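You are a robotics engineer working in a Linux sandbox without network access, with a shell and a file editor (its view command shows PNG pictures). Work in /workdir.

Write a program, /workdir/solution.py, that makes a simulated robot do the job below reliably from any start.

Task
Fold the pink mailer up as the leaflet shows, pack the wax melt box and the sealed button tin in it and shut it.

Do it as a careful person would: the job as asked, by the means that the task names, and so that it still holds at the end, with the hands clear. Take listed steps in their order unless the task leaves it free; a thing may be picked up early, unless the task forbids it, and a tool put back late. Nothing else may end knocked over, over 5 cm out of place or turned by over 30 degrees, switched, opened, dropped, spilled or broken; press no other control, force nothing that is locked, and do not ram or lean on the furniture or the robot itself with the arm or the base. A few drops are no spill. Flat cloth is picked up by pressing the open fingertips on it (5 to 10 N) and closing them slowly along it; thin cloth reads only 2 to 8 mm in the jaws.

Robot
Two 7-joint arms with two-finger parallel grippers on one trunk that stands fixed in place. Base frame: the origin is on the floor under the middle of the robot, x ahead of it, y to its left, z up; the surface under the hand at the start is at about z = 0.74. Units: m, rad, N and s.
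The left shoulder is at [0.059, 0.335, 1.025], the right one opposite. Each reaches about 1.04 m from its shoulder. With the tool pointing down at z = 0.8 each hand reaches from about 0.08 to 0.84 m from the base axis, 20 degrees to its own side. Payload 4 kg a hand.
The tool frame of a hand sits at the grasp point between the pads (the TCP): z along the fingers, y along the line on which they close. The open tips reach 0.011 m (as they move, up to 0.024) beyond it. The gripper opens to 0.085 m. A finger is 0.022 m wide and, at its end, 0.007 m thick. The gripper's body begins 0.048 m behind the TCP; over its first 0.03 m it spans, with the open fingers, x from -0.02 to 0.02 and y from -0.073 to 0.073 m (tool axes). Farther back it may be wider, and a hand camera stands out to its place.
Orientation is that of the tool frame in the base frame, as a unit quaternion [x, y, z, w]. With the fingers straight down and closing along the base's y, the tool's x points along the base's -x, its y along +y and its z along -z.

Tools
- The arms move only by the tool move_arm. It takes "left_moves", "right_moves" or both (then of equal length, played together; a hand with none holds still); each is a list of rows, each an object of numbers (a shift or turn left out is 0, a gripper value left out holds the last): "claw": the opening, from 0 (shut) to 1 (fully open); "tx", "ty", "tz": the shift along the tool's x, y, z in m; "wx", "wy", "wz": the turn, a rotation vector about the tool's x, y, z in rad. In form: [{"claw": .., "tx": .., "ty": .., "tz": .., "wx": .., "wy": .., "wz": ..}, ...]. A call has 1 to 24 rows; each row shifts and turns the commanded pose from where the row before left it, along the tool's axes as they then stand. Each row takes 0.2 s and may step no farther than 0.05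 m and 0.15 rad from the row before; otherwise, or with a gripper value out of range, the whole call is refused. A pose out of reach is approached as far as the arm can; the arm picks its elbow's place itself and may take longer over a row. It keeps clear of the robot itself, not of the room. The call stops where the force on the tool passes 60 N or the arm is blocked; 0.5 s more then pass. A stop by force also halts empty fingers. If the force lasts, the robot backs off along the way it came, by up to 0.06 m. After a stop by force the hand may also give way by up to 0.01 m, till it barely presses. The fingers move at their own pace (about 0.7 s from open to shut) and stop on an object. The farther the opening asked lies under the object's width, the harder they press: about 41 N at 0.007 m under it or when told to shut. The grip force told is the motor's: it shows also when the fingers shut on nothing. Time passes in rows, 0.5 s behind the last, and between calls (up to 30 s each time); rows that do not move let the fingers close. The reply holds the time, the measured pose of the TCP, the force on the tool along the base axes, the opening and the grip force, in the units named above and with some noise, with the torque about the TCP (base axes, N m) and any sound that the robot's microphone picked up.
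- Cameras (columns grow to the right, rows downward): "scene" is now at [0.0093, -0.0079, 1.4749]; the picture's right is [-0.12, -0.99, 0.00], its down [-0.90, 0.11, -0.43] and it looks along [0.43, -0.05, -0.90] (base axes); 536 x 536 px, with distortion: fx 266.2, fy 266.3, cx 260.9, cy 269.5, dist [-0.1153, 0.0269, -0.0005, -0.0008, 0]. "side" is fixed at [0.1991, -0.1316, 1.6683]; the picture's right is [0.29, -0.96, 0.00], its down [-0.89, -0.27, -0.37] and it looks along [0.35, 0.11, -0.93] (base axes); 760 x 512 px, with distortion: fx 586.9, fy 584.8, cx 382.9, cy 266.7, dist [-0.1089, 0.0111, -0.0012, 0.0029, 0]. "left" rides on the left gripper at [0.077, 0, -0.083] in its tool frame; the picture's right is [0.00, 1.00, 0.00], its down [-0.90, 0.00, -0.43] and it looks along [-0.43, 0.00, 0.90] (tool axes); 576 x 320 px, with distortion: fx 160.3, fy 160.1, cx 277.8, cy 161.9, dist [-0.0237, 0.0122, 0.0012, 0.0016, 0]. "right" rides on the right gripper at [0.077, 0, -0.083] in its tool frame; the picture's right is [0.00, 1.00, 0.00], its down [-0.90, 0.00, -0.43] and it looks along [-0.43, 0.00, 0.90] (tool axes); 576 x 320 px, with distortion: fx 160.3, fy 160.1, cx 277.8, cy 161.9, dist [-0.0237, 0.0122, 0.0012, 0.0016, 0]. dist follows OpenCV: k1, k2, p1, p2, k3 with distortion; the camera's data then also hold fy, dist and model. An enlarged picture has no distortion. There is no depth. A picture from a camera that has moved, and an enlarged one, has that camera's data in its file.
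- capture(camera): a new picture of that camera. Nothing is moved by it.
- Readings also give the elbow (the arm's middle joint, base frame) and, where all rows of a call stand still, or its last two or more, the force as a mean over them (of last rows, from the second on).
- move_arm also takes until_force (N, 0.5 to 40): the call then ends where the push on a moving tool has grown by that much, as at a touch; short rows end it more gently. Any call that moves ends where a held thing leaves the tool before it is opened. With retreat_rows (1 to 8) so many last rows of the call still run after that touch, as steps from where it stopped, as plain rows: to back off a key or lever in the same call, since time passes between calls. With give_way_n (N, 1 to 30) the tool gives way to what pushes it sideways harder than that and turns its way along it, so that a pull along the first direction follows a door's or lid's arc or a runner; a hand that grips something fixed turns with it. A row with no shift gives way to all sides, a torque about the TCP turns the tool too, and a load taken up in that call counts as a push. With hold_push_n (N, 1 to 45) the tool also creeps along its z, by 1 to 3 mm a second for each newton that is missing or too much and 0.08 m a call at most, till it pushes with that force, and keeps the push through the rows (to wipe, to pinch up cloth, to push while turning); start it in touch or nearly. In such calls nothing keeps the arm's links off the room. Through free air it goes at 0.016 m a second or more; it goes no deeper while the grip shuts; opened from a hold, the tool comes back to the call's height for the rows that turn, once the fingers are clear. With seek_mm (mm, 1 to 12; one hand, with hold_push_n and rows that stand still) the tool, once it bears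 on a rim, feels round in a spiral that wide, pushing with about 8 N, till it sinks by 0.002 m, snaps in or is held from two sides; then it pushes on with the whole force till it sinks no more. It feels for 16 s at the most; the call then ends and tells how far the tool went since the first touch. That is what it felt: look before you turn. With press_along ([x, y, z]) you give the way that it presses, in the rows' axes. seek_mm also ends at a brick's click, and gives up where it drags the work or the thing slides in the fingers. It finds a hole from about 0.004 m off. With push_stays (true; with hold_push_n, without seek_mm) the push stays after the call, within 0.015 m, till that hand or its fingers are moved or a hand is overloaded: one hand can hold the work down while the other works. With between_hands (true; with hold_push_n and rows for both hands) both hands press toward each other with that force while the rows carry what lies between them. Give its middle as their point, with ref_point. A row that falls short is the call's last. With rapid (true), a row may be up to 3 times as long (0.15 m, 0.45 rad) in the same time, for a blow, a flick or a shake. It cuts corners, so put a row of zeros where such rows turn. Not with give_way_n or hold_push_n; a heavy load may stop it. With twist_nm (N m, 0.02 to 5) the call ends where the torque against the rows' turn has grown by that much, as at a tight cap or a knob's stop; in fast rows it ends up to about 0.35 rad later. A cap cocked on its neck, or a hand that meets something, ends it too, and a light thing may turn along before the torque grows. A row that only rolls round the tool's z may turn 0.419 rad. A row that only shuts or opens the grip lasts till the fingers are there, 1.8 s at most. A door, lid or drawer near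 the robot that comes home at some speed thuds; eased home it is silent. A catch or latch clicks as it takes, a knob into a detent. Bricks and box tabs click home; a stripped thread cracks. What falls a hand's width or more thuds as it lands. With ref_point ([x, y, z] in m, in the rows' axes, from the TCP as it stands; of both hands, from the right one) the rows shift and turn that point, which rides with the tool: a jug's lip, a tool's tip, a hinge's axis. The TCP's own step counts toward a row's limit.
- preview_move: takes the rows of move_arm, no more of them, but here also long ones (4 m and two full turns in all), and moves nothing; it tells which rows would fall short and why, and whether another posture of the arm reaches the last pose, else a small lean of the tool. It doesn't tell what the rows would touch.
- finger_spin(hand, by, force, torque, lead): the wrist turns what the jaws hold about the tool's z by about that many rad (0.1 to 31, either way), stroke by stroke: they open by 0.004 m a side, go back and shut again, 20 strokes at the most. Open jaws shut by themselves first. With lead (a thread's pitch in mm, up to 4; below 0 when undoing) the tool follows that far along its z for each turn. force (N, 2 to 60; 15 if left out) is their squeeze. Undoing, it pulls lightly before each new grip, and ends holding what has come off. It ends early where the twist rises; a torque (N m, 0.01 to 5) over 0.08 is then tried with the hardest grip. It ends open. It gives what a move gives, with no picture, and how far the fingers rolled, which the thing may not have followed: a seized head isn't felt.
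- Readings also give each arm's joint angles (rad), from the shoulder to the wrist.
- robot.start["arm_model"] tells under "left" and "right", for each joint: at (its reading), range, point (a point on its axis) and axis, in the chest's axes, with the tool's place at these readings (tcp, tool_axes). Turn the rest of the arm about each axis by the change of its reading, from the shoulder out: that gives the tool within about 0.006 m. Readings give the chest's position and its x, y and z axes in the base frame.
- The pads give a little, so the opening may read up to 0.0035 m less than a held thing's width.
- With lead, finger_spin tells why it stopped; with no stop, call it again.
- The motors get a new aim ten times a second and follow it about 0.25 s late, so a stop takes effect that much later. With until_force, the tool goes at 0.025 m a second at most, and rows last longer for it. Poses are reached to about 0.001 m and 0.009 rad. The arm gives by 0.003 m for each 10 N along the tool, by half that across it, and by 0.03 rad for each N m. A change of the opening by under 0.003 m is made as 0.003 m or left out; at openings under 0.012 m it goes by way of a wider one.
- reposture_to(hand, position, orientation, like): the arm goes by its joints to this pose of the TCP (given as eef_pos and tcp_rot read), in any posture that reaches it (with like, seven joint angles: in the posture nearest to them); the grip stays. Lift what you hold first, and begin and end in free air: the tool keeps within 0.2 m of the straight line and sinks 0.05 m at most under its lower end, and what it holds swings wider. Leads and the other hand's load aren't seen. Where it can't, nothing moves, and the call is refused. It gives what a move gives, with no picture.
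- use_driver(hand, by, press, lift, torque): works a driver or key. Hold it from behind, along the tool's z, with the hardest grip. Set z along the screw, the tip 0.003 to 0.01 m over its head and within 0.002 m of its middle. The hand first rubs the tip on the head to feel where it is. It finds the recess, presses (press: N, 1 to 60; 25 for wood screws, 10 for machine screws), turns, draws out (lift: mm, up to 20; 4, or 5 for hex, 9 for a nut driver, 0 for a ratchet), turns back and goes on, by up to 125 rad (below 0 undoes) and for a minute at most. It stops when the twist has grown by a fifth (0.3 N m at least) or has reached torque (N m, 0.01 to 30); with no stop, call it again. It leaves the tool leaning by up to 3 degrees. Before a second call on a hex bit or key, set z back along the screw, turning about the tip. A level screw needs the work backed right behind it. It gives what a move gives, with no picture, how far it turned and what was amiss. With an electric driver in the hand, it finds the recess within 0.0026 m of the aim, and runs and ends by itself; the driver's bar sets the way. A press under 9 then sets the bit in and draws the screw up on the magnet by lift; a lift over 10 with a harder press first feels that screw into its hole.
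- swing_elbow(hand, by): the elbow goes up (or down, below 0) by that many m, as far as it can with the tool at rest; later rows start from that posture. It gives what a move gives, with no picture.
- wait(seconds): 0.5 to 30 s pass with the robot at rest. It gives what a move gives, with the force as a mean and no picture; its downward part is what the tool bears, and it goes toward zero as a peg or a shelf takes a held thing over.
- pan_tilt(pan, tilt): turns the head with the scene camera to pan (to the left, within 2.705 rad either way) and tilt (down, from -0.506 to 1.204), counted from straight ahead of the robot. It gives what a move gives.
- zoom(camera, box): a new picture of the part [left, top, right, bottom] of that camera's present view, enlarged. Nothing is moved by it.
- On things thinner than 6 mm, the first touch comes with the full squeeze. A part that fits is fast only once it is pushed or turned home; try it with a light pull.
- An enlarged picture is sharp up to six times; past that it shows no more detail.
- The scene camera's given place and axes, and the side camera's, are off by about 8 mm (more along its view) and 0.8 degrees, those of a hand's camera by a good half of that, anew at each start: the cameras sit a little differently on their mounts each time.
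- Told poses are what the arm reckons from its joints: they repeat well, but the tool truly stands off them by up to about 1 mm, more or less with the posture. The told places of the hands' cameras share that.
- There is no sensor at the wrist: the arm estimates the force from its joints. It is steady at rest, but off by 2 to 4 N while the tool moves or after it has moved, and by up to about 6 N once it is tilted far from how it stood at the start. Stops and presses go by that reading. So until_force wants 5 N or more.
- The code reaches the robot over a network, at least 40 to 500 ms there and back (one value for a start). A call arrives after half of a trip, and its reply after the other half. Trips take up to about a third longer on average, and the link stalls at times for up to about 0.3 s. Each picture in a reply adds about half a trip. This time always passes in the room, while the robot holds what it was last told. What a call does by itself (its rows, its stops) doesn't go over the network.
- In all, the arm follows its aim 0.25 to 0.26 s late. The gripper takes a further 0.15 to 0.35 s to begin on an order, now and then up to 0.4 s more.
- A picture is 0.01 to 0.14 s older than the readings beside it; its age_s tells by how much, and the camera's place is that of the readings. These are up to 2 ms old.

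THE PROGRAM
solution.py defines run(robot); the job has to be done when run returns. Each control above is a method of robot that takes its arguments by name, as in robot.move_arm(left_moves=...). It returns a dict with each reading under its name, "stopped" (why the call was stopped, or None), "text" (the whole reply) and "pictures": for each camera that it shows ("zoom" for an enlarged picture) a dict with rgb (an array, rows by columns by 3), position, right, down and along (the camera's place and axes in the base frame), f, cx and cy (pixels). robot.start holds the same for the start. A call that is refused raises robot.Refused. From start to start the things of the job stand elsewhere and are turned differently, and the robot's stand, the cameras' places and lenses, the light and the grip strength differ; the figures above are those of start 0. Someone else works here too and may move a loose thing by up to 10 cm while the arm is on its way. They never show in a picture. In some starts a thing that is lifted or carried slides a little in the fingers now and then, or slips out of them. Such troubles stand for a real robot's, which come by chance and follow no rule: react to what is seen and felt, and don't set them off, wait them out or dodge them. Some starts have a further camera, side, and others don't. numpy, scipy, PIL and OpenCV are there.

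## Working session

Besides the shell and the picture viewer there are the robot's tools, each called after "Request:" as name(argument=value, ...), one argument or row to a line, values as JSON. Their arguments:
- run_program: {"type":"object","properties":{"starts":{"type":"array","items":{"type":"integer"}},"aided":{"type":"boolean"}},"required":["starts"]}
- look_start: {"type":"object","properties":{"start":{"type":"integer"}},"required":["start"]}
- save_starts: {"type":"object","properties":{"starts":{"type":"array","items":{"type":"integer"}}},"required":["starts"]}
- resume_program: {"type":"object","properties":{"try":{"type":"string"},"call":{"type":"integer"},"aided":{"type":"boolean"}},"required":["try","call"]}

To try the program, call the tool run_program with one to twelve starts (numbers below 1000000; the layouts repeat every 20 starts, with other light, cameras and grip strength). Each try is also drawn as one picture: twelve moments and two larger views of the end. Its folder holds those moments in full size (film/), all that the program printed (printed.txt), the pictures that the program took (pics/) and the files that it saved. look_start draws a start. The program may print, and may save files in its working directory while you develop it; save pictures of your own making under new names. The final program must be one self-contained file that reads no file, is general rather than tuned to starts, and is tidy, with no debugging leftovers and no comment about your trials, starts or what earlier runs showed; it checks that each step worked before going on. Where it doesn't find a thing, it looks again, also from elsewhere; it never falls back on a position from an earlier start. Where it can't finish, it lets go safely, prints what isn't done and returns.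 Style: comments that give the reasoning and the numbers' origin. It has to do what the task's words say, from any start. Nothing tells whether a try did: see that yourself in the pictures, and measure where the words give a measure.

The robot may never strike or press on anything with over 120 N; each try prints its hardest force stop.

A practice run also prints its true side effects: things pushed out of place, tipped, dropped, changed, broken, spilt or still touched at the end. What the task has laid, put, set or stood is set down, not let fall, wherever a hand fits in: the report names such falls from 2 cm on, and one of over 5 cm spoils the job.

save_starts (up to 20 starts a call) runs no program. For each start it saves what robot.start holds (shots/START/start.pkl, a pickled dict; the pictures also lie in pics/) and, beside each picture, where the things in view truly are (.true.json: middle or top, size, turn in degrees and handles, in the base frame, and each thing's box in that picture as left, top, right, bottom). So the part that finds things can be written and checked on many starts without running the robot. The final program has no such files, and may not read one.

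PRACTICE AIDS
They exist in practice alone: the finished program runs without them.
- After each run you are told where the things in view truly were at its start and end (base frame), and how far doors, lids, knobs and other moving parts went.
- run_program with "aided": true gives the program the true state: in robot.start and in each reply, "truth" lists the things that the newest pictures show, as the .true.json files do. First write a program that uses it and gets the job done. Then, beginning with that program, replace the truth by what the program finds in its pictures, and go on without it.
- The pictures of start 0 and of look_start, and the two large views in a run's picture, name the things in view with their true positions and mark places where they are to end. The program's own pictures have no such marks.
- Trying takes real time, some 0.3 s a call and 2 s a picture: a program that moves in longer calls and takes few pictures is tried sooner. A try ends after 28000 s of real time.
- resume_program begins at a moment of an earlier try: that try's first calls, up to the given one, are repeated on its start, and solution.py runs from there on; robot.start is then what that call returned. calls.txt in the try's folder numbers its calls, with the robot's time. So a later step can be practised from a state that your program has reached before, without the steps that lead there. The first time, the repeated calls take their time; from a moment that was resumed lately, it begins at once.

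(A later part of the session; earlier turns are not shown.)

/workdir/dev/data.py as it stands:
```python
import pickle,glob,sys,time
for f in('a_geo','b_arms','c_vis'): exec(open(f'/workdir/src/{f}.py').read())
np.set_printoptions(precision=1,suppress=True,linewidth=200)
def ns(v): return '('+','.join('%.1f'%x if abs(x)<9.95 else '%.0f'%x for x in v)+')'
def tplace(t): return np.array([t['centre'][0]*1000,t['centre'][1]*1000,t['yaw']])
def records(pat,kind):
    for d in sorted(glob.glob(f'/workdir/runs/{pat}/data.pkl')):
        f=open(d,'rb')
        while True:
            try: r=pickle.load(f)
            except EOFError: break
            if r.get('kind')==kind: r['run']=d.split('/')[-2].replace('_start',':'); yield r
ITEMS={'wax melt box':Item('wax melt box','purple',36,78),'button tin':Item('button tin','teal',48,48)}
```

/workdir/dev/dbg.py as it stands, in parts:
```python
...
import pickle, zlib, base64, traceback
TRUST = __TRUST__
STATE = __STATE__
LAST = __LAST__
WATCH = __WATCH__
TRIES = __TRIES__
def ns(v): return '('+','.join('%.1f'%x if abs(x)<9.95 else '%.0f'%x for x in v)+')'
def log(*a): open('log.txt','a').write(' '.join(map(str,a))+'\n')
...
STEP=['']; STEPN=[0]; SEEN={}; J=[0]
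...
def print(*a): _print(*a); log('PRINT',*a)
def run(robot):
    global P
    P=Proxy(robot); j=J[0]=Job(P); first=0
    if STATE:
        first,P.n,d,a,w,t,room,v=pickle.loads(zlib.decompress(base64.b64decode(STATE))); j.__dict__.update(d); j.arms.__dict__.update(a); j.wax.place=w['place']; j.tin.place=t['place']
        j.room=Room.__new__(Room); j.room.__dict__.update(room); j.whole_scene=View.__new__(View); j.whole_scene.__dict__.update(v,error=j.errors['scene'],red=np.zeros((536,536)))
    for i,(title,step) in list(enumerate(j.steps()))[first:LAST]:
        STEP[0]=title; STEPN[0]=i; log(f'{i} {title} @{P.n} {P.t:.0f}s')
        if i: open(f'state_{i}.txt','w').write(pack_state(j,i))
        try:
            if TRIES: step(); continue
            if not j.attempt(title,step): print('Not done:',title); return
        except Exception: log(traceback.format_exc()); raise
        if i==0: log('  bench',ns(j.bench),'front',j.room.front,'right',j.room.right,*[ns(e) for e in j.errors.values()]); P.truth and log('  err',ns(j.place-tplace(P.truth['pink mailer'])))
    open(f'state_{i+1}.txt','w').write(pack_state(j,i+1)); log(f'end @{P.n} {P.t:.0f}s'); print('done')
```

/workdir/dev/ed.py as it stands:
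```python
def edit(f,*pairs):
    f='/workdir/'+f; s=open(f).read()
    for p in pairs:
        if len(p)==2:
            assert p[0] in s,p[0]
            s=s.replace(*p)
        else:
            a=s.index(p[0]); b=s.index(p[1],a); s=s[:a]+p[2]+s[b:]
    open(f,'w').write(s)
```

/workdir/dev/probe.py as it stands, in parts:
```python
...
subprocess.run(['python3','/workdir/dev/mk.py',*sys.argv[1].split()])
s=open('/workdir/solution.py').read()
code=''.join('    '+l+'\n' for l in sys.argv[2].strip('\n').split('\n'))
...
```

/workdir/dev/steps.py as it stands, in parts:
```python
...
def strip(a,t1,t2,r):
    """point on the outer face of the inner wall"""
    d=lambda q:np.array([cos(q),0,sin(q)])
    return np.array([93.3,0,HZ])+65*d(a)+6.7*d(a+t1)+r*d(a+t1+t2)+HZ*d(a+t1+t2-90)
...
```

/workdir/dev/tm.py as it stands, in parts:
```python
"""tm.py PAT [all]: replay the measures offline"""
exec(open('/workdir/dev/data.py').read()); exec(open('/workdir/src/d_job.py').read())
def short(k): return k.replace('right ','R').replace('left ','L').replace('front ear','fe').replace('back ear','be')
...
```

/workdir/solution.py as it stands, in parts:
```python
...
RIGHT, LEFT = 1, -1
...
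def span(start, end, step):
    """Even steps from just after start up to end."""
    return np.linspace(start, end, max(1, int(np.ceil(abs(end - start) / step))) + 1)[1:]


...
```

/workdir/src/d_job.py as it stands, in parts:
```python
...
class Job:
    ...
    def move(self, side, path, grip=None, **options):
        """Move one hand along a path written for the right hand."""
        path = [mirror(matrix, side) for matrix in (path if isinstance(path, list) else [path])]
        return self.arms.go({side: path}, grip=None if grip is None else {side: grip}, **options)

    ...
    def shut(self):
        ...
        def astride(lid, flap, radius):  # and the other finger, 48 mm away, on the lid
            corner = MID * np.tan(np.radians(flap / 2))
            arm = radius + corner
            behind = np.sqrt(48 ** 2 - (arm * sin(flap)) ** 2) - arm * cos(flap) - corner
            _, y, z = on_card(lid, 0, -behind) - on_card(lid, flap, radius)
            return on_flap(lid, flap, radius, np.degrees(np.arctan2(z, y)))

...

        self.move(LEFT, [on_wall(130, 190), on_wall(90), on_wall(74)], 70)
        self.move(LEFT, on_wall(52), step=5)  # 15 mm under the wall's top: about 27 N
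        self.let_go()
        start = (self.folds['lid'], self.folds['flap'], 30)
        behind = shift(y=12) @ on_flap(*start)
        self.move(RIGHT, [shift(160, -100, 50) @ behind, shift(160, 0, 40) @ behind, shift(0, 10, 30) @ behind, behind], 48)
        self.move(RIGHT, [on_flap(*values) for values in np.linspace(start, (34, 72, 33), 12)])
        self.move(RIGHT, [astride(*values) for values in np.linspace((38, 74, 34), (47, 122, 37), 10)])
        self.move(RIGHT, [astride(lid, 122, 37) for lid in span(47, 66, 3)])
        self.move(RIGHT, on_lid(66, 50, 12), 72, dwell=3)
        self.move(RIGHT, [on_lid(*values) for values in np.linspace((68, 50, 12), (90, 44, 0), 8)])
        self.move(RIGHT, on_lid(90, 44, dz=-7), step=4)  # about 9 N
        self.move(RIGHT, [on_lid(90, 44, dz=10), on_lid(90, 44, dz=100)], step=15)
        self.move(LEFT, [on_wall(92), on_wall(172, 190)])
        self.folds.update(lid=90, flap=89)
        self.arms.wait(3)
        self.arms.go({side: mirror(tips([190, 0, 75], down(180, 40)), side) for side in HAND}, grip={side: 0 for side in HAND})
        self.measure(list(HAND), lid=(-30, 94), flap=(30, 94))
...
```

View /workdir/runs/043_start9/film.png

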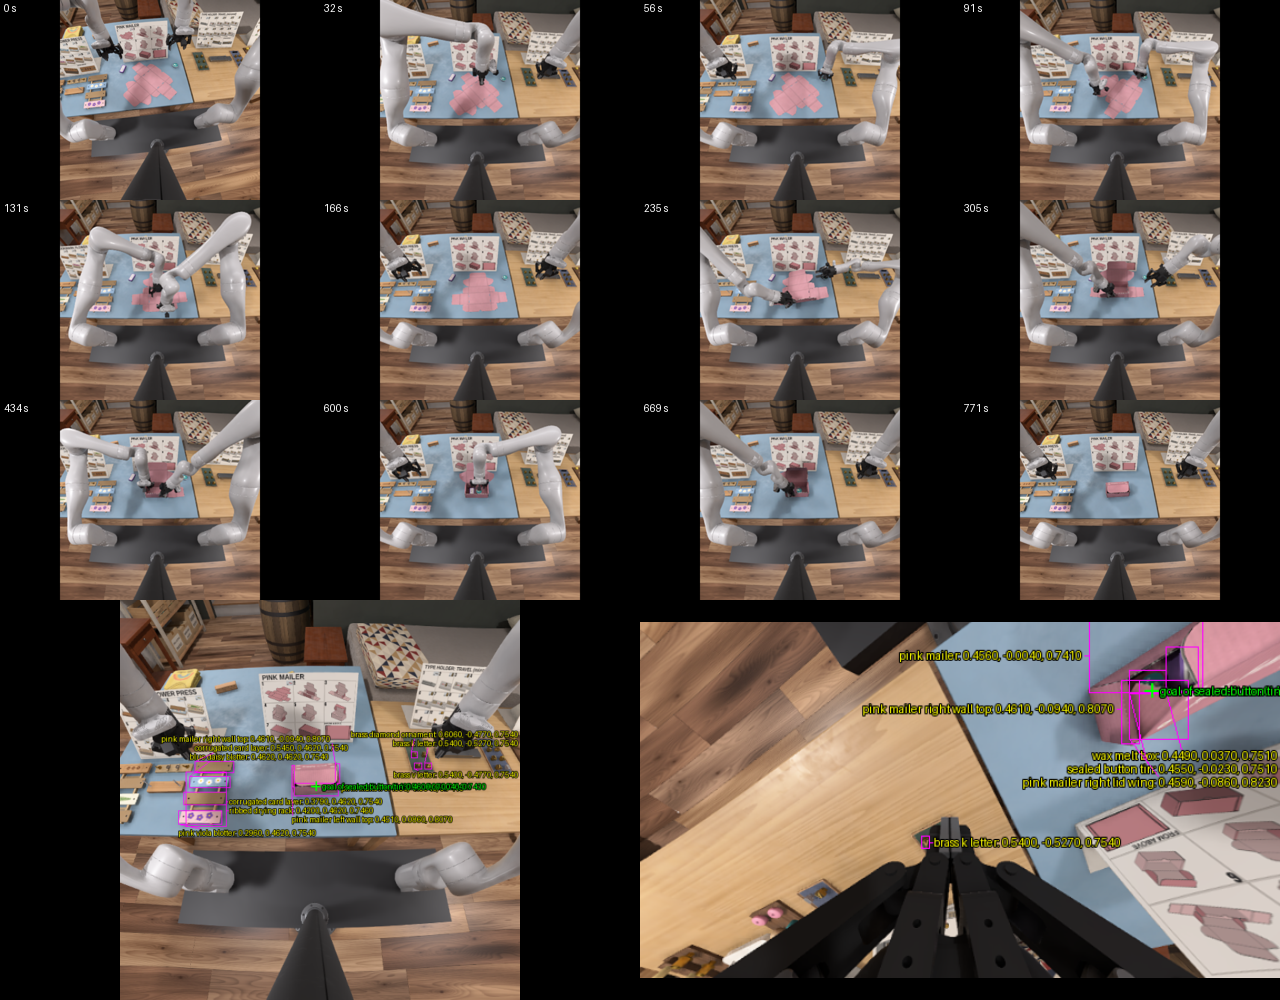

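```bash
cd /workdir; cat > dev/f.py <<'EOF'
exec(open('/workdir/dev/data.py').read())
pat,step,a,b=sys.argv[1],int(sys.argv[2]),int(sys.argv[3]),int(sys.argv[4]); hands=sys.argv[5] if len(sys.argv)>5 else 'lr'
R={}
for r in records(pat,'move'):
    if r['step']==step: R.setdefault(r['run'],[]).append(r)
for k,v in R.items():
    print(k,' '.join(''.join(h[0]+'(%.0f,%.0f,%.0f)'%(-r['F'][h][1],r['F'][h][0],r['F'][h][2]) for h in('left','right') if h[0] in hands) for r in v[a:b]))
EOF
python3 dev/f.py "04[13]*" 13 6 15 r; echo; python3 dev/f.py "04[13]*" 13 6 15 l; grep -h "^13 \|Lwing=" runs/043_start{1,3,5,6,7,13}/log.txt
```

```text
043:1 r(-0,0,0) r(-0,-0,2) r(-1,1,1) r(-0,-3,4) r(0,2,3) r(0,4,4) r(-0,4,5) r(1,2,9) r(1,-0,0)
043:10 r(0,1,-1) r(1,3,1) r(3,2,3) r(2,-6,6) r(-1,1,2) r(1,5,2) r(4,2,6) r(4,3,13) r(1,1,-0)
043:12 r(-0,-1,-1) r(-0,-0,-1) r(-1,-0,0) r(0,-4,3) r(1,-2,2) r(1,2,3) r(1,0,2) r(1,-1,6) r(-0,-1,-1)
043:13 r(-3,0,1) r(-1,-0,1) r(-2,0,4) r(-1,-3,6) r(-1,-0,4) r(0,1,2) r(2,1,8) r(1,2,15) r(0,-1,-0)
043:2 r(-2,1,0) r(-0,-1,-1) r(-2,-1,1) r(0,-5,3) r(-0,-3,2) r(2,2,3) r(-1,0,7) r(2,1,15) r(2,0,0)
043:3 r(0,0,0) r(1,0,-1) r(1,0,1) r(1,-4,4) r(-1,-1,2) r(2,3,2) r(-0,2,2) r(1,1,6) r(1,-0,-2)
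043:5 r(2,-0,1) r(-0,-1,0) r(-0,-1,1) r(-1,-3,4) r(-2,-3,2) r(2,2,2) r(-0,2,5) r(2,3,13) r(1,0,-1)
043:6 r(-1,1,0) r(-1,2,1) r(0,3,2) r(-0,-6,4) r(-0,-2,2) r(0,4,2) r(2,2,3) r(2,1,9) r(2,2,-0)
043:7 r(-2,-1,-3) r(-2,1,-2) r(-3,2,0) r(-2,-2,2) r(-3,-0,1) r(-2,5,2) r(-2,1,2) r(-3,-2,2) r(-1,-0,5)
043:8 r(0,-1,1) r(-1,-1,2) r(1,11,16) r(1,4,12) r(-5,14,36) r(5,8,29) r(8,5,51) r(1,-3,14) r(-0,0,3)
043:9 r(-1,2,-3) r(-1,1,-2) r(-0,2,-1) r(-2,-3,2) r(-0,0,0) r(-0,4,1) r(1,3,5) r(1,5,13) r(-1,2,-2)

043:1 l(3,-0,32) l(3,-0,32) l(3,-0,32) l(3,-0,32) l(4,-0,32) l(3,-0,32) l(3,-0,32) l(3,-0,32) l(3,-0,32)
043:10 l(-2,-3,37) l(-1,-2,37) l(-2,-2,37) l(-1,-2,37) l(-1,-2,37) l(-2,-2,37) l(-1,-2,37) l(-2,-2,37) l(-1,-2,37)
043:12 l(2,4,31) l(2,4,30) l(2,4,30) l(2,4,30) l(2,4,30) l(2,4,30) l(1,4,30) l(2,4,30) l(2,4,30)
043:13 l(3,3,36) l(4,2,36) l(3,2,36) l(4,2,36) l(3,2,36) l(3,2,36) l(3,2,36) l(3,2,36) l(4,2,36)
043:2 l(1,6,35) l(-0,5,36) l(-0,5,36) l(-1,5,36) l(-1,5,36) l(-1,5,36) l(-1,5,36) l(-1,5,36) l(-0,5,36)
043:3 l(0,2,30) l(1,2,30) l(0,3,30) l(1,3,29) l(0,3,29) l(-0,2,29) l(0,3,29) l(0,2,29) l(0,2,29)
043:5 l(-1,-3,30) l(-1,-3,30) l(-1,-2,30) l(-1,-3,30) l(-0,-2,30) l(-1,-3,30) l(-1,-3,30) l(-1,-3,30) l(-1,-3,30)
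043:6 l(-0,-1,34) l(-0,-0,34) l(-0,-0,34) l(0,0,34) l(0,0,34) l(-0,0,34) l(0,0,34) l(0,0,34) l(-0,-0,34)
043:7 l(0,-5,33) l(0,-5,33) l(0,-5,33) l(1,-5,33) l(0,-6,31) l(2,-7,32) l(-0,-4,32) l(1,-4,0) l(1,-4,0)
043:8 l(1,1,32) l(1,0,31) l(1,2,31) l(1,-1,27) l(2,-1,28) l(1,-2,28) l(1,-2,27) l(1,-3,2) l(1,-2,2)
043:9 l(0,-1,35) l(2,-1,35) l(1,-1,35) l(1,-1,35) l(1,-1,35) l(1,-2,35) l(1,-1,35) l(1,-1,35) l(1,-2,35)
  328 M(454,0.9,-91) err(-0.6,-0.1,-0.7) flap=0/0? Lwing=101/95  
13 shut the lid @328 676s
  386 M(453,1.7,-90) err(-0.8,-0.3,-0.2) flap=61/-0? Lwing=95/91  
13 shut the lid @386 785s
  320 M(455,1.5,-90) err(-0.4,0.5,-0.2) flap=0/0? Lwing=103/1?  
13 shut the lid @320 695s
  368 M(455,1.5,-90) err(0.2,-0.5,-0.1) flap=62/-0? Lwing=95/91  
13 shut the lid @368 675s
  343 M(454,3.0,-90) err(0.0,0.0,-1.6) flap=60/0? Lwing=110/1?  
13 shut the lid @343 804s
  314 M(457,1.6,-90) err(0.1,0.6,-0.3) flap=8/-0? Lwing=100/1?  
13 shut the lid @314 615s
```

```bash
cd /workdir; python3 - <<'EOF'
import cv2,glob,numpy as np
rows=[]
for s in (9,10,2,12):
    d=f'runs/043_start{s}/pics/'
    fs=sorted(glob.glob(d+'*_zoom.png'))
    # the measure after the first shut: zoom followed by right and left
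    for f in fs:
        n=int(f.split('/')[-1][:3])
        if glob.glob(d+f'{n+1:03d}_right.png') and glob.glob(d+f'{n+2:03d}_left.png'): last=n
    z=cv2.imread(d+f'{last:03d}_zoom.png'); h,w=z.shape[:2]; z=cv2.resize(z[h//4:h*7//8,w//4:w*3//4],(300,300))
    rows.append(np.hstack([z]+[cv2.imread(d+f'{last+i:03d}_{h}.png')[:300,70:500] for i,h in((1,'right'),(2,'left'))]))
cv2.imwrite('dev/v.png',np.vstack(rows))
EOF
```

```text
(no output)
```

View /workdir/dev/v.png

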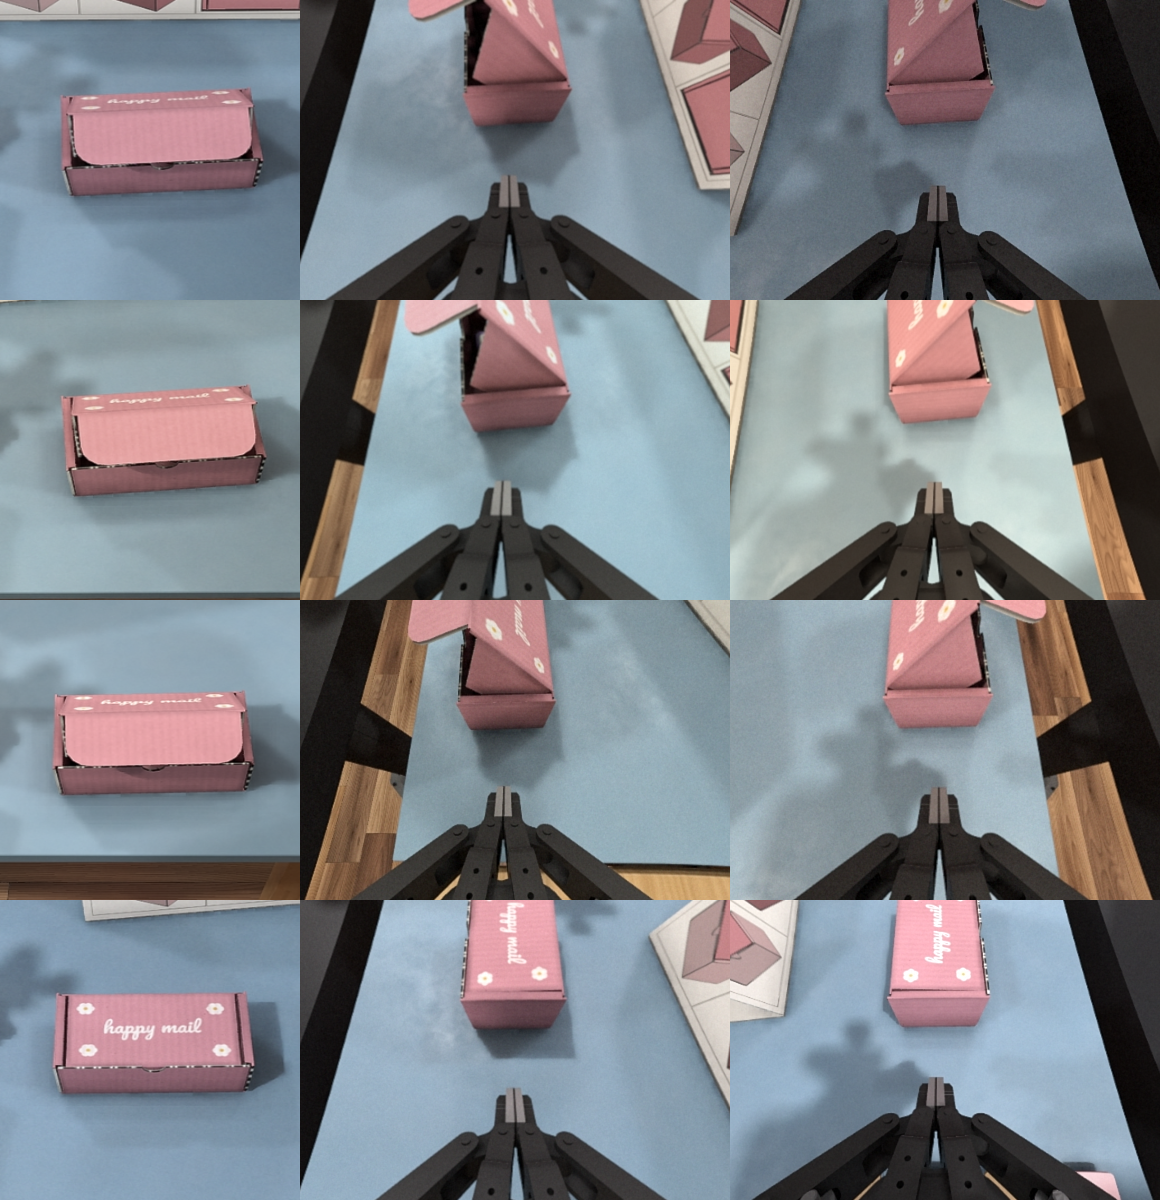

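```bash
cd /workdir; cat > dev/mk.py <<'EOF'
"""mk.py final | [trust=1] [last=N | n=STEPS] [state=RUN:STEP,RUN:STEP] [watch=A[,B]] [once=1]"""
import sys,glob
o=dict(a.split('=') if '=' in a else (a,1) for a in sys.argv[1:])
s=''.join(open(f).read() for f in sorted(glob.glob('/workdir/src/*.py')))
if 'final' not in o:
    st={}
    for x in filter(None,o.get('state','').split(',')):
        run,i=x.split(':'); d='/workdir/runs/'+(run.replace('_','_start') if 'start' not in run else run)
        l=[l for l in open(d+'/log.txt') if l.startswith(i+' ') or l.startswith('end')][0]; print(d,l.strip())
        st[float(l.split()[-1][:-1])]=open(f'{d}/state_{i}.txt').read()
    assert len(st)==len(list(filter(None,o.get('state','').split(','))))
    s+=open('/workdir/dev/dbg.py').read().replace('__TRUST__',o.get('trust','0')).replace('__STATE__',repr(st)).replace('__LAST__',o.get('last','None')).replace('__N__',o.get('n','None')).replace('__WATCH__','['+o.get('watch','')+']').replace('__TRIES__',o.get('once','0'))
open('/workdir/solution.py','w').write(s); compile(s,'s','exec')
EOF
python3 - <<'EOF'
exec(open('/workdir/dev/ed.py').read())
edit('dev/dbg.py',("base64.b64decode(STATE)","base64.b64decode(STATE[min(STATE,key=lambda t:abs(t-robot.start['time_s']))])"),
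("[first:LAST]:","[first:LAST if __N__ is None else first+int(str(__N__))]:"))
EOF
cat dev/probe.py; cp src/d_job.py /tmp/d_job_043.py
python3 - <<'EOF'
exec(open('/workdir/dev/ed.py').read())
# finer calls for watching only
edit('src/d_job.py',("""        self.move(RIGHT, [astride(*values) for values in np.linspace((38, 74, 34), (47, 122, 37), 10)])
        self.move(RIGHT, [astride(lid, 122, 37) for lid in span(47, 66, 3)])
""","""        for part in np.split(np.linspace((38, 74, 34), (47, 122, 37), 10), 2):
            self.move(RIGHT, [astride(*values) for values in part])
        for part in np.array_split(span(47, 66, 3), 3):
            self.move(RIGHT, [astride(lid, 122, 37) for lid in part])
"""))
EOF
python3 dev/mk.py state=043_10:13,043_2:13,043_4:2,043_6:2 n=1 watch=0,13 once=1; cp /tmp/d_job_043.py src/d_job.py
```

```text
"""probe.py 'mk args' 'code': run code after restoring the state, with watch on"""
import sys,subprocess
subprocess.run(['python3','/workdir/dev/mk.py',*sys.argv[1].split()])
s=open('/workdir/solution.py').read()
code=''.join('    '+l+'\n' for l in sys.argv[2].strip('\n').split('\n'))
s=s.replace("    for i,(title,step) in list(enumerate(j.steps()))[first:LAST]:","    STEP[0]='probe'; STEPN[0]=first\n"+code+"    return\n    for i,(title,step) in list(enumerate(j.steps()))[first:LAST]:")
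open('/workdir/solution.py','w').write(s); compile(s,'s','exec')
/workdir/runs/043_start10 13 shut the lid @338 666s
/workdir/runs/043_start2 13 shut the lid @286 597s
/workdir/runs/043_start4 2 fold the front wall @39 80s
/workdir/runs/043_start6 2 fold the front wall @60 91s
s:1455: SyntaxWarning: "is" with 'int' literal. Did you mean "=="?
```

Request:
resume_program(
  try="043_start4",
  call=39,
  aided=true,
)

```text
start 4: the program crashed; ended at 122 s after 35 calls; force stops 0; side effects: none; picture: runs/044_start4/film.png
truly, at the start (base frame, m): pink mailer middle [0.476, 0.083, 0.741], turned -75.0 degrees; wax melt box middle [0.698, 0.323, 0.748], turned 172.0 degrees; pink mailer inside top [0.48, 0.084, 0.743], turned -75.0 degrees; sealed button tin middle [0.749, -0.236, 0.748], turned -143.0 degrees; pink mailer left inner wall middle [0.423, 0.273, 0.741], turned to 0.0 degrees (shut 90.0, open 0.0); corrugated card layer middle [0.479, 0.462, 0.754], turned -90.0 degrees; pink mailer left wall top middle [0.433, 0.239, 0.741], turned to 0.0 degrees (shut 90.0, open 0.0); ribbed drying rack middle [0.521, 0.462, 0.746], turned -90.0 degrees; blue daisy blotter middle [0.562, 0.462, 0.754], turned -90.0 degrees; pink mailer left back ear middle [0.526, 0.214, 0.741], turned to 0.0 degrees (shut 90.0, open 0.0); pink viola blotter middle [0.396, 0.462, 0.754], turned -90.0 degrees; pink mailer left outer wall middle [0.442, 0.204, 0.741], turned to -0.0 degrees (shut 90.0, open 0.0); brass k letter middle [0.64, -0.527, 0.754], turned -90.0 degrees; pink mailer left lid wing middle [0.61, 0.229, 0.741], turned to 0.0 degrees (shut 90.0, open 0.0); corrugated card layer middle [0.645, 0.462, 0.754], turned -90.0 degrees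; brass v letter middle [0.64, -0.477, 0.754], turned -90.0 degrees
truly, at the end (base frame, m): pink mailer middle [0.443, 0.003, 0.742], turned -89.0 degrees; wax melt box middle [0.698, 0.323, 0.748], turned 172.0 degrees; pink mailer inside top [0.447, 0.003, 0.743], turned -89.0 degrees; sealed button tin middle [0.749, -0.236, 0.748], turned -143.0 degrees; pink mailer back wall middle [0.528, 0.004, 0.741], turned to -0.0 degrees (shut 90.0, open 0.0); pink mailer front wall middle [0.358, 0.001, 0.742], turned to 0.0 degrees (shut 90.0, open 0.0); pink mailer left outer wall middle [0.441, 0.129, 0.742], turned to 0.0 degrees (shut 90.0, open 0.0); pink mailer left back ear middle [0.524, 0.117, 0.742], turned to 0.0 degrees (shut 90.0, open 0.0); pink mailer right inner wall middle [0.447, -0.194, 0.742], turned to 0.0 degrees (shut 90.0, open 0.0); pink mailer right outer wall middle [0.445, -0.123, 0.742], turned to 0.0 degrees (shut 90.0, open 0.0); pink mailer right back ear middle [0.529, -0.109, 0.742], turned to 0.0 degrees (shut 90.0, open 0.0); pink mailer left front ear middle [0.357, 0.114, 0.742], turned to 0.0 degrees (shut 90.0, open 0.0); pink mailer right wall top middle [0.446, -0.159, 0.742], turned to -0.0 degrees (shut 90.0, open 0.0); pink mailer left wall top middle [0.44, 0.164, 0.742], turned to -0.0 degrees (shut 90.0, open 0.0); pink mailer lid middle [0.611, 0.006, 0.742], turned to 0.0 degrees (shut 90.0, open 0.0); pink mailer right front ear middle [0.362, -0.112, 0.742], turned to 0.0 degrees (shut 90.0, open 0.0)
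truly, parts that move: pink mailer left inner wall turns from 90 (shut) to 0 (open) degrees: 0 at the start, 0 to 0 on the way, 0 at the end; pink mailer left wall top turns from 90 (shut) to 0 (open) degrees: 0 at the start, 0 to 0 on the way, -0 at the end; pink mailer left back ear turns from 90 (shut) to 0 (open) degrees: 0 at the start, 0 to 0 on the way, 0 at the end; pink mailer left outer wall turns from 90 (shut) to 0 (open) degrees: -0 at the start, -0 to -0 on the way, 0 at the end; pink mailer left lid wing turns from 90 (shut) to 0 (open) degrees: 0 at the start, 0 to 0 on the way, 0 at the end; pink mailer left front ear turns from 90 (shut) to 0 (open) degrees: -0 at the start, -0 to -0 on the way, 0 at the end; pink mailer back wall turns from 90 (shut) to 0 (open) degrees: -0 at the start, -0 to -0 on the way, -0 at the end; pink mailer right wall top turns from 90 (shut) to 0 (open) degrees: 0 at the start, 0 to 0 on the way, -0 at the end
solution.py:1455: SyntaxWarning: "is" with 'int' literal. Did you mean "=="?
  for i,(title,step) in list(enumerate(j.steps()))[first:LAST if 1 is None else first+int(str(1))]:
Traceback (most recent call last):
  File "solution.py", line 1459, in run
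    if TRIES: step(); continue
              ~~~~^^
  File "solution.py", line 1001, in front_wall
    raise Failed('the front wall has not stayed up')
<run_path>.Failed: the front wall has not stayed up
```

Request:
resume_program(
  try="043_start10",
  call=338,
  aided=true,
)

```text
start 10: the program ran to its end; ended at 739 s after 50 calls; force stops 0; side effects: none; picture: runs/045_start10/film.png
truly, at the start (base frame, m): pink mailer middle [0.393, 0.003, 0.741], turned -94.0 degrees; wax melt box middle [0.561, 0.257, 0.748], turned 96.0 degrees; pink mailer inside top [0.397, 0.002, 0.743], turned -94.0 degrees; sealed button tin middle [0.651, -0.193, 0.748], turned -8.0 degrees; blue daisy blotter middle [0.512, 0.462, 0.754], turned -90.0 degrees; corrugated card layer middle [0.595, 0.462, 0.754], turned -90.0 degrees; ribbed drying rack middle [0.471, 0.462, 0.746], turned -90.0 degrees; corrugated card layer middle [0.429, 0.462, 0.754], turned -90.0 degrees; pink mailer left inner wall middle [0.406, 0.199, 0.741], turned to 0.0 degrees (shut 90.0, open 0.0); pink mailer right back ear middle [0.469, -0.115, 0.741], turned to 0.0 degrees (shut 90.0, open 0.0); pink mailer right lid wing middle [0.554, -0.114, 0.741], turned to 0.0 degrees (shut 90.0, open 0.0); pink mailer right inner wall middle [0.381, -0.194, 0.741], turned to 0.0 degrees (shut 90.0, open 0.0); pink mailer right wall top middle [0.383, -0.159, 0.741], turned to 0.0 degrees (shut 90.0, open 0.0); pink mailer left wall top middle [0.404, 0.164, 0.741], turned to 0.0 degrees (shut 90.0, open 0.0); pink mailer right outer wall middle [0.385, -0.123, 0.741], turned to -0.0 degrees (shut 90.0, open 0.0); pink mailer left back ear middle [0.484, 0.11, 0.741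], turned to 0.0 degrees (shut 90.0, open 0.0)
truly, at the end (base frame, m): pink viola blotter middle [0.346, 0.462, 0.754], turned -90.0 degrees; corrugated card layer middle [0.429, 0.462, 0.754], turned -90.0 degrees; ribbed drying rack middle [0.471, 0.462, 0.746], turned -90.0 degrees; blue daisy blotter middle [0.512, 0.462, 0.754], turned -90.0 degrees; brass v letter middle [0.59, -0.477, 0.754], turned -90.0 degrees; corrugated card layer middle [0.595, 0.462, 0.754], turned -90.0 degrees; pink mailer left wall top middle [0.457, 0.091, 0.807], turned to 80.7 degrees (shut 90.0, open 0.0); brass k letter middle [0.59, -0.527, 0.754], turned -90.0 degrees; pink mailer right wall top middle [0.456, -0.09, 0.807], turned to 80.9 degrees (shut 90.0, open 0.0); pink mailer left outer wall middle [0.457, 0.094, 0.774], turned to 89.6 degrees (shut 90.0, open 0.0); pink mailer right outer wall middle [0.456, -0.093, 0.774], turned to 89.6 degrees (shut 90.0, open 0.0); pink mailer left inner wall middle [0.457, 0.087, 0.776], turned to 98.6 degrees (shut 90.0, open 0.0); pink mailer left lid wing middle [0.458, 0.082, 0.78], turned to 91.2 degrees (shut 90.0, open 0.0); pink mailer right inner wall middle [0.456, -0.086, 0.776], turned to 98.4 degrees (shut 90.0, open 0.0); pink mailer right lid wing middle [0.458, -0.081, 0.78], turned to 91.8 degrees (shut 90.0, open 0.0); brass diamond ornament middle [0.656, -0.477, 0.754], turned -90.0 degrees
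truly, parts that move: pink mailer left inner wall turns from 90 (shut) to 0 (open) degrees: 0 at the start, 0 to 109.4 on the way, 98.6 at the end; pink mailer right back ear turns from 90 (shut) to 0 (open) degrees: 0 at the start, -44 to 166.5 on the way, 89.5 at the end; pink mailer right lid wing turns from 90 (shut) to 0 (open) degrees: 0 at the start, -7.5 to 172 on the way, 91.8 at the end; pink mailer right inner wall turns from 90 (shut) to 0 (open) degrees: 0 at the start, 0 to 107.8 on the way, 98.4 at the end; pink mailer right wall top turns from 90 (shut) to 0 (open) degrees: 0 at the start, 0 to 99.4 on the way, 80.9 at the end; pink mailer left wall top turns from 90 (shut) to 0 (open) degrees: 0 at the start, 0 to 88.5 on the way, 80.7 at the end; pink mailer right outer wall turns from 90 (shut) to 0 (open) degrees: -0 at the start, -0 to 90.4 on the way, 89.6 at the end; pink mailer left back ear turns from 90 (shut) to 0 (open) degrees: 0 at the start, -21.4 to 165.2 on the way, 89.5 at the end
solution.py:1455: SyntaxWarning: "is" with 'int' literal. Did you mean "=="?
  for i,(title,step) in list(enumerate(j.steps()))[first:LAST if 1 is None else first+int(str(1))]:
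done
```

```bash
cd /workdir; ls runs | tail -2; for d in runs/044* runs/045*; do stat -c "%w %y" $d/log.txt; cut -c1-220 $d/log.txt | sed 's/ q([^)]*)//g'; done
```

```text
044_start4
045_start10
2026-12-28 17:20:37.003396203 +0000 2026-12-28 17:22:02.027784277 +0000
2 fold the front wall @39 0s
   40w l(-377,-53,294)F(2.5,-0.4,1.1)w0.0 r(383,-63,294)F(1.2,-0.2,-1.0)w0.0 M(0.4,0.4,2.0,0.2)
   44w l(-10,16,110)F(0.5,-0.8,0.8)w85.3 r(130,-161,223)F(0.2,0.5,-0.6)w0.0 M(0.4,0.4,2.0,0.2)
  48 M(442,2.2,-89) err(-0.6,-0.8,-0.2) front=1/0  
   49w r(30,-130,73)F(0.5,0.6,-0.4)w0.0 M(-0.8,0.6,2.0,0.2)
   51w l(-10,15,19)F(0.9,-1.5,-0.9)w85.3 r(30,-130,33)F(0.3,1.0,0.5)w0.0 M(-0.8,0.6,2.0,0.2)
   53w l(-10,15,16)F(-4.2,1.2,39)w85.5 r(30,-131,21)F(1.4,1.1,-0.8)w0.0 M(-0.8,0.6,1.0,0.2)
   55w l(-11,15,16)F(1.6,3.7,31)w85.5 M(-0.8,0.6,1.0,0.2)
   57w r(29,-129,22)F(1.1,-17,2.7)w0.0 M(-0.8,0.6,1.0,0.2)
   59w r(30,-89,73)F(1.5,-0.1,-1.0)w0.0 M(-0.8,0.6,1.0,0.2)
   61w r(30,-118,48)F(1.2,0.1,0.7)w0.0 M(-0.8,0.6,1.0,0.2)
   63w r(30,-75,76)F(1.1,-0.9,-0.3)w0.0 M(-0.8,0.6,1.0,0.2)
   65w r(30,-30,56)F(0.5,0.3,0.0)w0.0 M(-0.8,0.6,1.0,0.2)
   67w r(130,-115,228)F(-1.4,-0.4,-0.8)w0.0 M(-0.8,0.6,1.0,0.2)
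   69w l(-11,17,131)F(2.2,-2.9,-1.0)w85.3 M(-0.8,0.6,2.0,0.2)
   71w r(249,-40,174)F(-0.2,-0.1,0.2)w0.0 M(-0.8,0.6,2.0,0.2)
  74 M(442,2.7,-89) err(-0.9,-0.3,-0.2) front=1/0  
Traceback (most recent call last):
  File "solution.py", line 1459, in run
    if TRIES: step(); continue
              ~~~~^^
  File "solution.py", line 1001, in front_wall
    raise Failed('the front wall has not stayed up')
<run_path>.Failed: the front wall has not stayed up

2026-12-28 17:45:00.739449701 +0000 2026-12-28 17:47:33.708442512 +0000
13 shut the lid @338 0s
   339w l(-379,-73,295)F(-1.4,0.5,1.7)w0.0 M(0.6,0.9,2.0,0.4) back=90 front=90 Lfe=90 Linner=99 Louter=90 Ltop=80 Rbe=90 Rfe=90 Rinner=98 Router=90 Rtop=81 Rwing=92
   342w l(-106,1.8,85)F(-1.6,-1.6,5.3)w70.0 M(0.6,0.9,2.0,0.4) Lbe=90 Lwing=91
   344w l(-105,1.3,80)F(-1.2,-0.0,37)w70.0 M(0.6,0.9,2.0,0.4)
   346w r(33,-52,52)F(1.2,0.7,-0.4)w50.1 M(0.6,0.9,1.0,0.4)
   348w r(57,-52,106)F(2.3,0.7,-0.6)w50.1 M(0.6,0.9,1.0,0.4)
   350w r(171,-52,180)F(0.2,1.1,0.7)w50.1 M(0.6,0.9,1.0,0.4) flap=54 lid=-24
   352w r(382,-68,294)F(-0.1,1.9,1.3)w50.1 M(0.6,0.9,1.0,0.4)
   355w r(13,118,205)F(1.5,2.0,1.2)w47.3 M(0.6,0.9,1.0,0.4)
   357w r(13,-13,166)F(2.5,2.4,2.7)w47.3 M(0.6,0.9,1.0,0.4) flap=63 lid=37
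   359w r(12,-18,142)F(2.4,-1.3,5.0)w47.6 M(0.6,0.9,1.0,0.4) flap=89 lid=45
   361w r(12,-9.3,124)F(2.5,-3.9,5.4)w48.4 M(0.6,0.9,1.0,0.4) flap=118 lid=53
   363w r(12,-15,115)F(-1.6,0.2,3.7)w47.9 M(0.6,0.9,1.0,0.4)
   365w r(12,-19,108)F(0.7,0.2,3.6)w47.9 M(0.6,0.9,1.0,0.4) lid=60
   367w r(12,-23,101)F(0.1,0.4,4.3)w47.9 M(0.6,0.9,1.0,0.4) lid=66
   369w r(12,-30,100)F(1.1,5.2,3.9)w72.8 M(0.6,0.9,1.0,0.4) flap=106 lid=60
   371w r(12,-39,87)F(2.2,3.7,4.2)w72.8 M(0.6,0.9,1.0,0.4) flap=92 lid=87
   373w r(11,-39,82)F(4.6,2.3,9.9)w73.6 M(0.6,0.9,1.0,0.4) flap=88 lid=91
   375w r(11,-41,186)F(1.9,-0.7,-0.6)w72.0 M(0.6,0.9,1.0,0.4)
   377w l(-206,0.2,185)F(-1.0,-2.2,4.8)w70.0 M(0.6,0.9,1.0,0.4)
   380w l(-207,0.1,93)F(-2.1,0.8,1.8)w0.0 r(206,0.4,93)F(0.6,1.0,1.2)w0.0 M(0.6,0.9,1.0,0.4)
  384 M(456,0.8,-90) err(-1.2,0.8,0.0) [Lwing 91] [Rwing 92]  
   385w l(-379,-70,294)F(0.0,0.9,1.7)w0.0 r(382,-71,295)F(1.4,1.5,-0.8)w0.0 M(0.8,1.2,1.0,-0.0)
end @388 739s
PRINT done
```

```bash
cd /workdir; python3 - <<'EOF'
exec(open('/workdir/dev/data.py').read())
R={}
for r in records('04[13]*','move'):
    if r['step']==2: R.setdefault(r['run'],[]).append(r)
M={}
for r in records('04[13]*','measure'):
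    if r['step']=='fold the front wall': M.setdefault(r['run'],[]).append(r)
for k,v in R.items():
    for i,r in enumerate(v):
        if len(r['args'].get('right_moves',[]))==20 and 'left_moves' not in r['args']:
            m=[m for m in M[k] if m['call']>r['call']][0]
            f=lambda r,h:ns([-r['F'][h][1],r['F'][h][0],r['F'][h][2]])
            print(k,r['call'],'down',f(v[i-3],'right'),'push',f(v[i-1],'right'),'L',f(v[i-2],'left'),f(v[i-1],'left'),'end',f(r,'right'),'front %.0f'%m['truth']['front']['now'],'place',ns(tplace(m['truth']['pink mailer'])),'err',ns(m['before'][0]-tplace(m['truth']['pink mailer'])))
EOF
grep -h "w r(\(29\|30\),-12" runs/03[0-9]*/log.txt runs/04[0-2]*/log.txt | cut -c1-140 | head
```

```text
043:1 59 down (1.4,0.9,5.8) push (2.9,-5.5,8.3) L (0.4,5.2,32) (0.7,5.4,31) end (-0.7,0.9,0.5) front 0 place (405,-5.0,-88) err (0.9,-1.6,0.3)
043:1 88 down (1.2,1.0,6.9) push (-0.3,-9.8,7.0) L (0.3,4.5,35) (0.2,4.8,35) end (2.2,-12,9.7) front 75 place (406,-5.0,-88) err (-0.3,-1.5,0.3)
043:10 52 down (2.9,1.9,7.7) push (0.4,-7.0,4.4) L (-0.9,4.0,34) (-0.6,4.2,34) end (1.5,0.1,-1.2) front 0 place (434,0.0,-91) err (0.2,-0.6,0.2)
043:10 81 down (2.0,0.0,6.4) push (0.4,-8.5,5.8) L (-0.6,5.0,34) (-0.6,5.0,34) end (2.6,-12,7.5) front 74 place (434,0.0,-91) err (-0.1,-0.4,0.2)
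043:12 52 down (0.4,0.1,4.4) push (0.8,-9.3,6.2) L (-0.0,3.6,35) (-0.1,3.8,35) end (2.6,-12,10) front 74 place (393,-18,-87) err (0.5,0.2,-0.6)
043:13 66 down (0.9,-1.5,7.9) push (-0.1,-12,6.8) L (0.4,6.3,32) (0.3,6.4,32) end (1.6,-15,10) front 74 place (398,-14,-91) err (-0.1,-0.8,-0.2)
043:2 45 down (0.8,-1.6,0.6) push (0.9,-12,1.7) L (-2.6,4.0,35) (-1.8,4.0,34) end (0.5,-9.3,6.4) front 74 place (440,9.0,-93) err (0.1,-0.5,0.1)
043:3 66 down (0.6,-0.2,0.0) push (0.9,-2.4,3.6) L (0.4,4.5,32) (0.3,4.6,32) end (0.8,-0.4,-0.2) front 0 place (444,-4.0,-89) err (-1.4,-0.4,-0.6)
043:3 95 down (-0.0,-1.2,0.3) push (1.8,-20,4.6) L (0.1,6.2,31) (0.1,6.4,31) end (0.6,-0.3,-0.2) front 0 place (444,-4.0,-89) err (-1.7,-0.3,-0.6)
043:3 124 down (0.5,0.2,-1.0) push (0.8,-6.2,0.8) L (-2.0,4.5,34) (-2.0,4.6,34) end (1.7,-8.4,6.2) front 74 place (444,-3.0,-89) err (-1.8,-1.2,-0.6)
043:4 52 down (1.0,0.2,0.5) push (1.5,-18,1.2) L (-0.0,4.3,32) (0.2,4.8,32) end (-0.0,-0.7,-0.9) front 0 place (443,3.0,-89) err (-0.6,-0.8,-0.2)
043:4 81 down (-0.1,-1.0,0.4) push (0.4,-22,3.8) L (0.6,5.4,32) (0.7,5.7,32) end (0.7,0.3,-1.7) front 0 place (443,3.0,-89) err (-0.9,-0.7,-0.2)
043:4 110 down (0.7,-0.3,-0.4) push (0.3,-19,0.8) L (-0.2,4.7,33) (-0.1,5.0,32) end (-0.1,-0.2,-0.3) front 0 place (442,3.0,-89) err (-0.1,-0.7,-0.2)
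043:4 139 down (0.4,1.8,-0.5) push (0.1,-5.3,1.8) L (-0.3,3.9,35) (-0.4,4.0,35) end (1.8,0.2,-2.0) front 0 place (442,3.0,-89) err (-0.4,-0.6,-0.2)
043:5 66 down (2.5,-1.5,6.6) push (-1.2,-9.8,7.0) L (0.7,6.0,32) (0.7,6.1,32) end (1.1,-12,11) front 74 place (387,-23,-87) err (-0.4,-0.2,-0.4)
043:6 73 down (0.8,0.7,8.3) push (1.0,-7.5,7.6) L (-0.8,3.3,35) (-0.6,3.7,34) end (0.2,-0.9,0.6) front 0 place (440,7.0,-87) err (0.2,-0.5,-0.3)
043:6 102 down (1.8,0.3,6.5) push (1.0,-11,8.8) L (0.8,4.6,34) (0.7,4.7,34) end (3.0,-12,11) front 74 place (440,7.0,-87) err (-0.3,-0.4,-0.4)
043:7 73 down (1.9,0.7,6.9) push (-0.3,-8.0,4.9) L (-0.5,4.0,32) (-0.4,4.1,32) end (1.8,-11,7.9) front 75 place (426,8.0,-88) err (1.2,-0.1,-0.2)
043:8 66 down (-0.0,-0.1,5.7) push (0.2,-6.1,6.3) L (-1.3,4.3,35) (-1.1,4.6,34) end (1.4,-9.4,8.6) front 74 place (423,0.0,-90) err (-0.6,-0.7,-0.4)
043:9 80 down (-0.2,-1.4,5.1) push (-0.0,-6.1,4.0) L (-1.0,4.3,34) (-1.0,4.3,34) end (2.0,-1.5,-1.8) front 0 place (392,-19,-87) err (-0.7,-1.1,-0.2)
043:9 109 down (-0.2,-0.6,6.9) push (1.9,-11,7.8) L (0.9,5.0,33) (1.0,5.2,32) end (0.6,-14,12) front 74 place (392,-19,-87) err (-0.8,-0.8,-0.3)
```

```bash
cd /workdir; cat dev/wm.py; ls runs/044_start4/*.jpg | head -3; python3 - <<'EOF'
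import cv2,numpy as np
ims=[cv2.imread(f'/workdir/runs/044_start4/w{n:03d}.jpg') for n in (53,57)]
print(ims[0].shape); cv2.imwrite('/workdir/dev/v.png',np.hstack(ims))
EOF
```

```text
"""wm.py RUN first last [cols]: montage of watch pictures"""
import sys,glob,cv2,numpy as np
d=sorted(glob.glob(f'/workdir/runs/{sys.argv[1]}*'))[0]
want=eval(sys.argv[2]); cols=int(sys.argv[3]) if len(sys.argv)>3 else 3
ims=[]
for f in sorted(glob.glob(d+'/w*.jpg')):
    n=int(f[-7:-4])
    if n in want:
        im=cv2.imread(f); im=cv2.resize(im,(1260//cols,int(1260//cols*im.shape[0]/im.shape[1]))); cv2.putText(im,str(n),(4,18),0,.6,(0,255,255),2); ims.append(im)
while len(ims)%cols: ims.append(ims[0]*0)
cv2.imwrite('/workdir/dev/v.png',np.vstack([np.hstack(ims[i:i+cols]) for i in range(0,len(ims),cols)]))
runs/044_start4/w040.jpg
runs/044_start4/w044.jpg
runs/044_start4/w049.jpg
(340, 500, 3)
```

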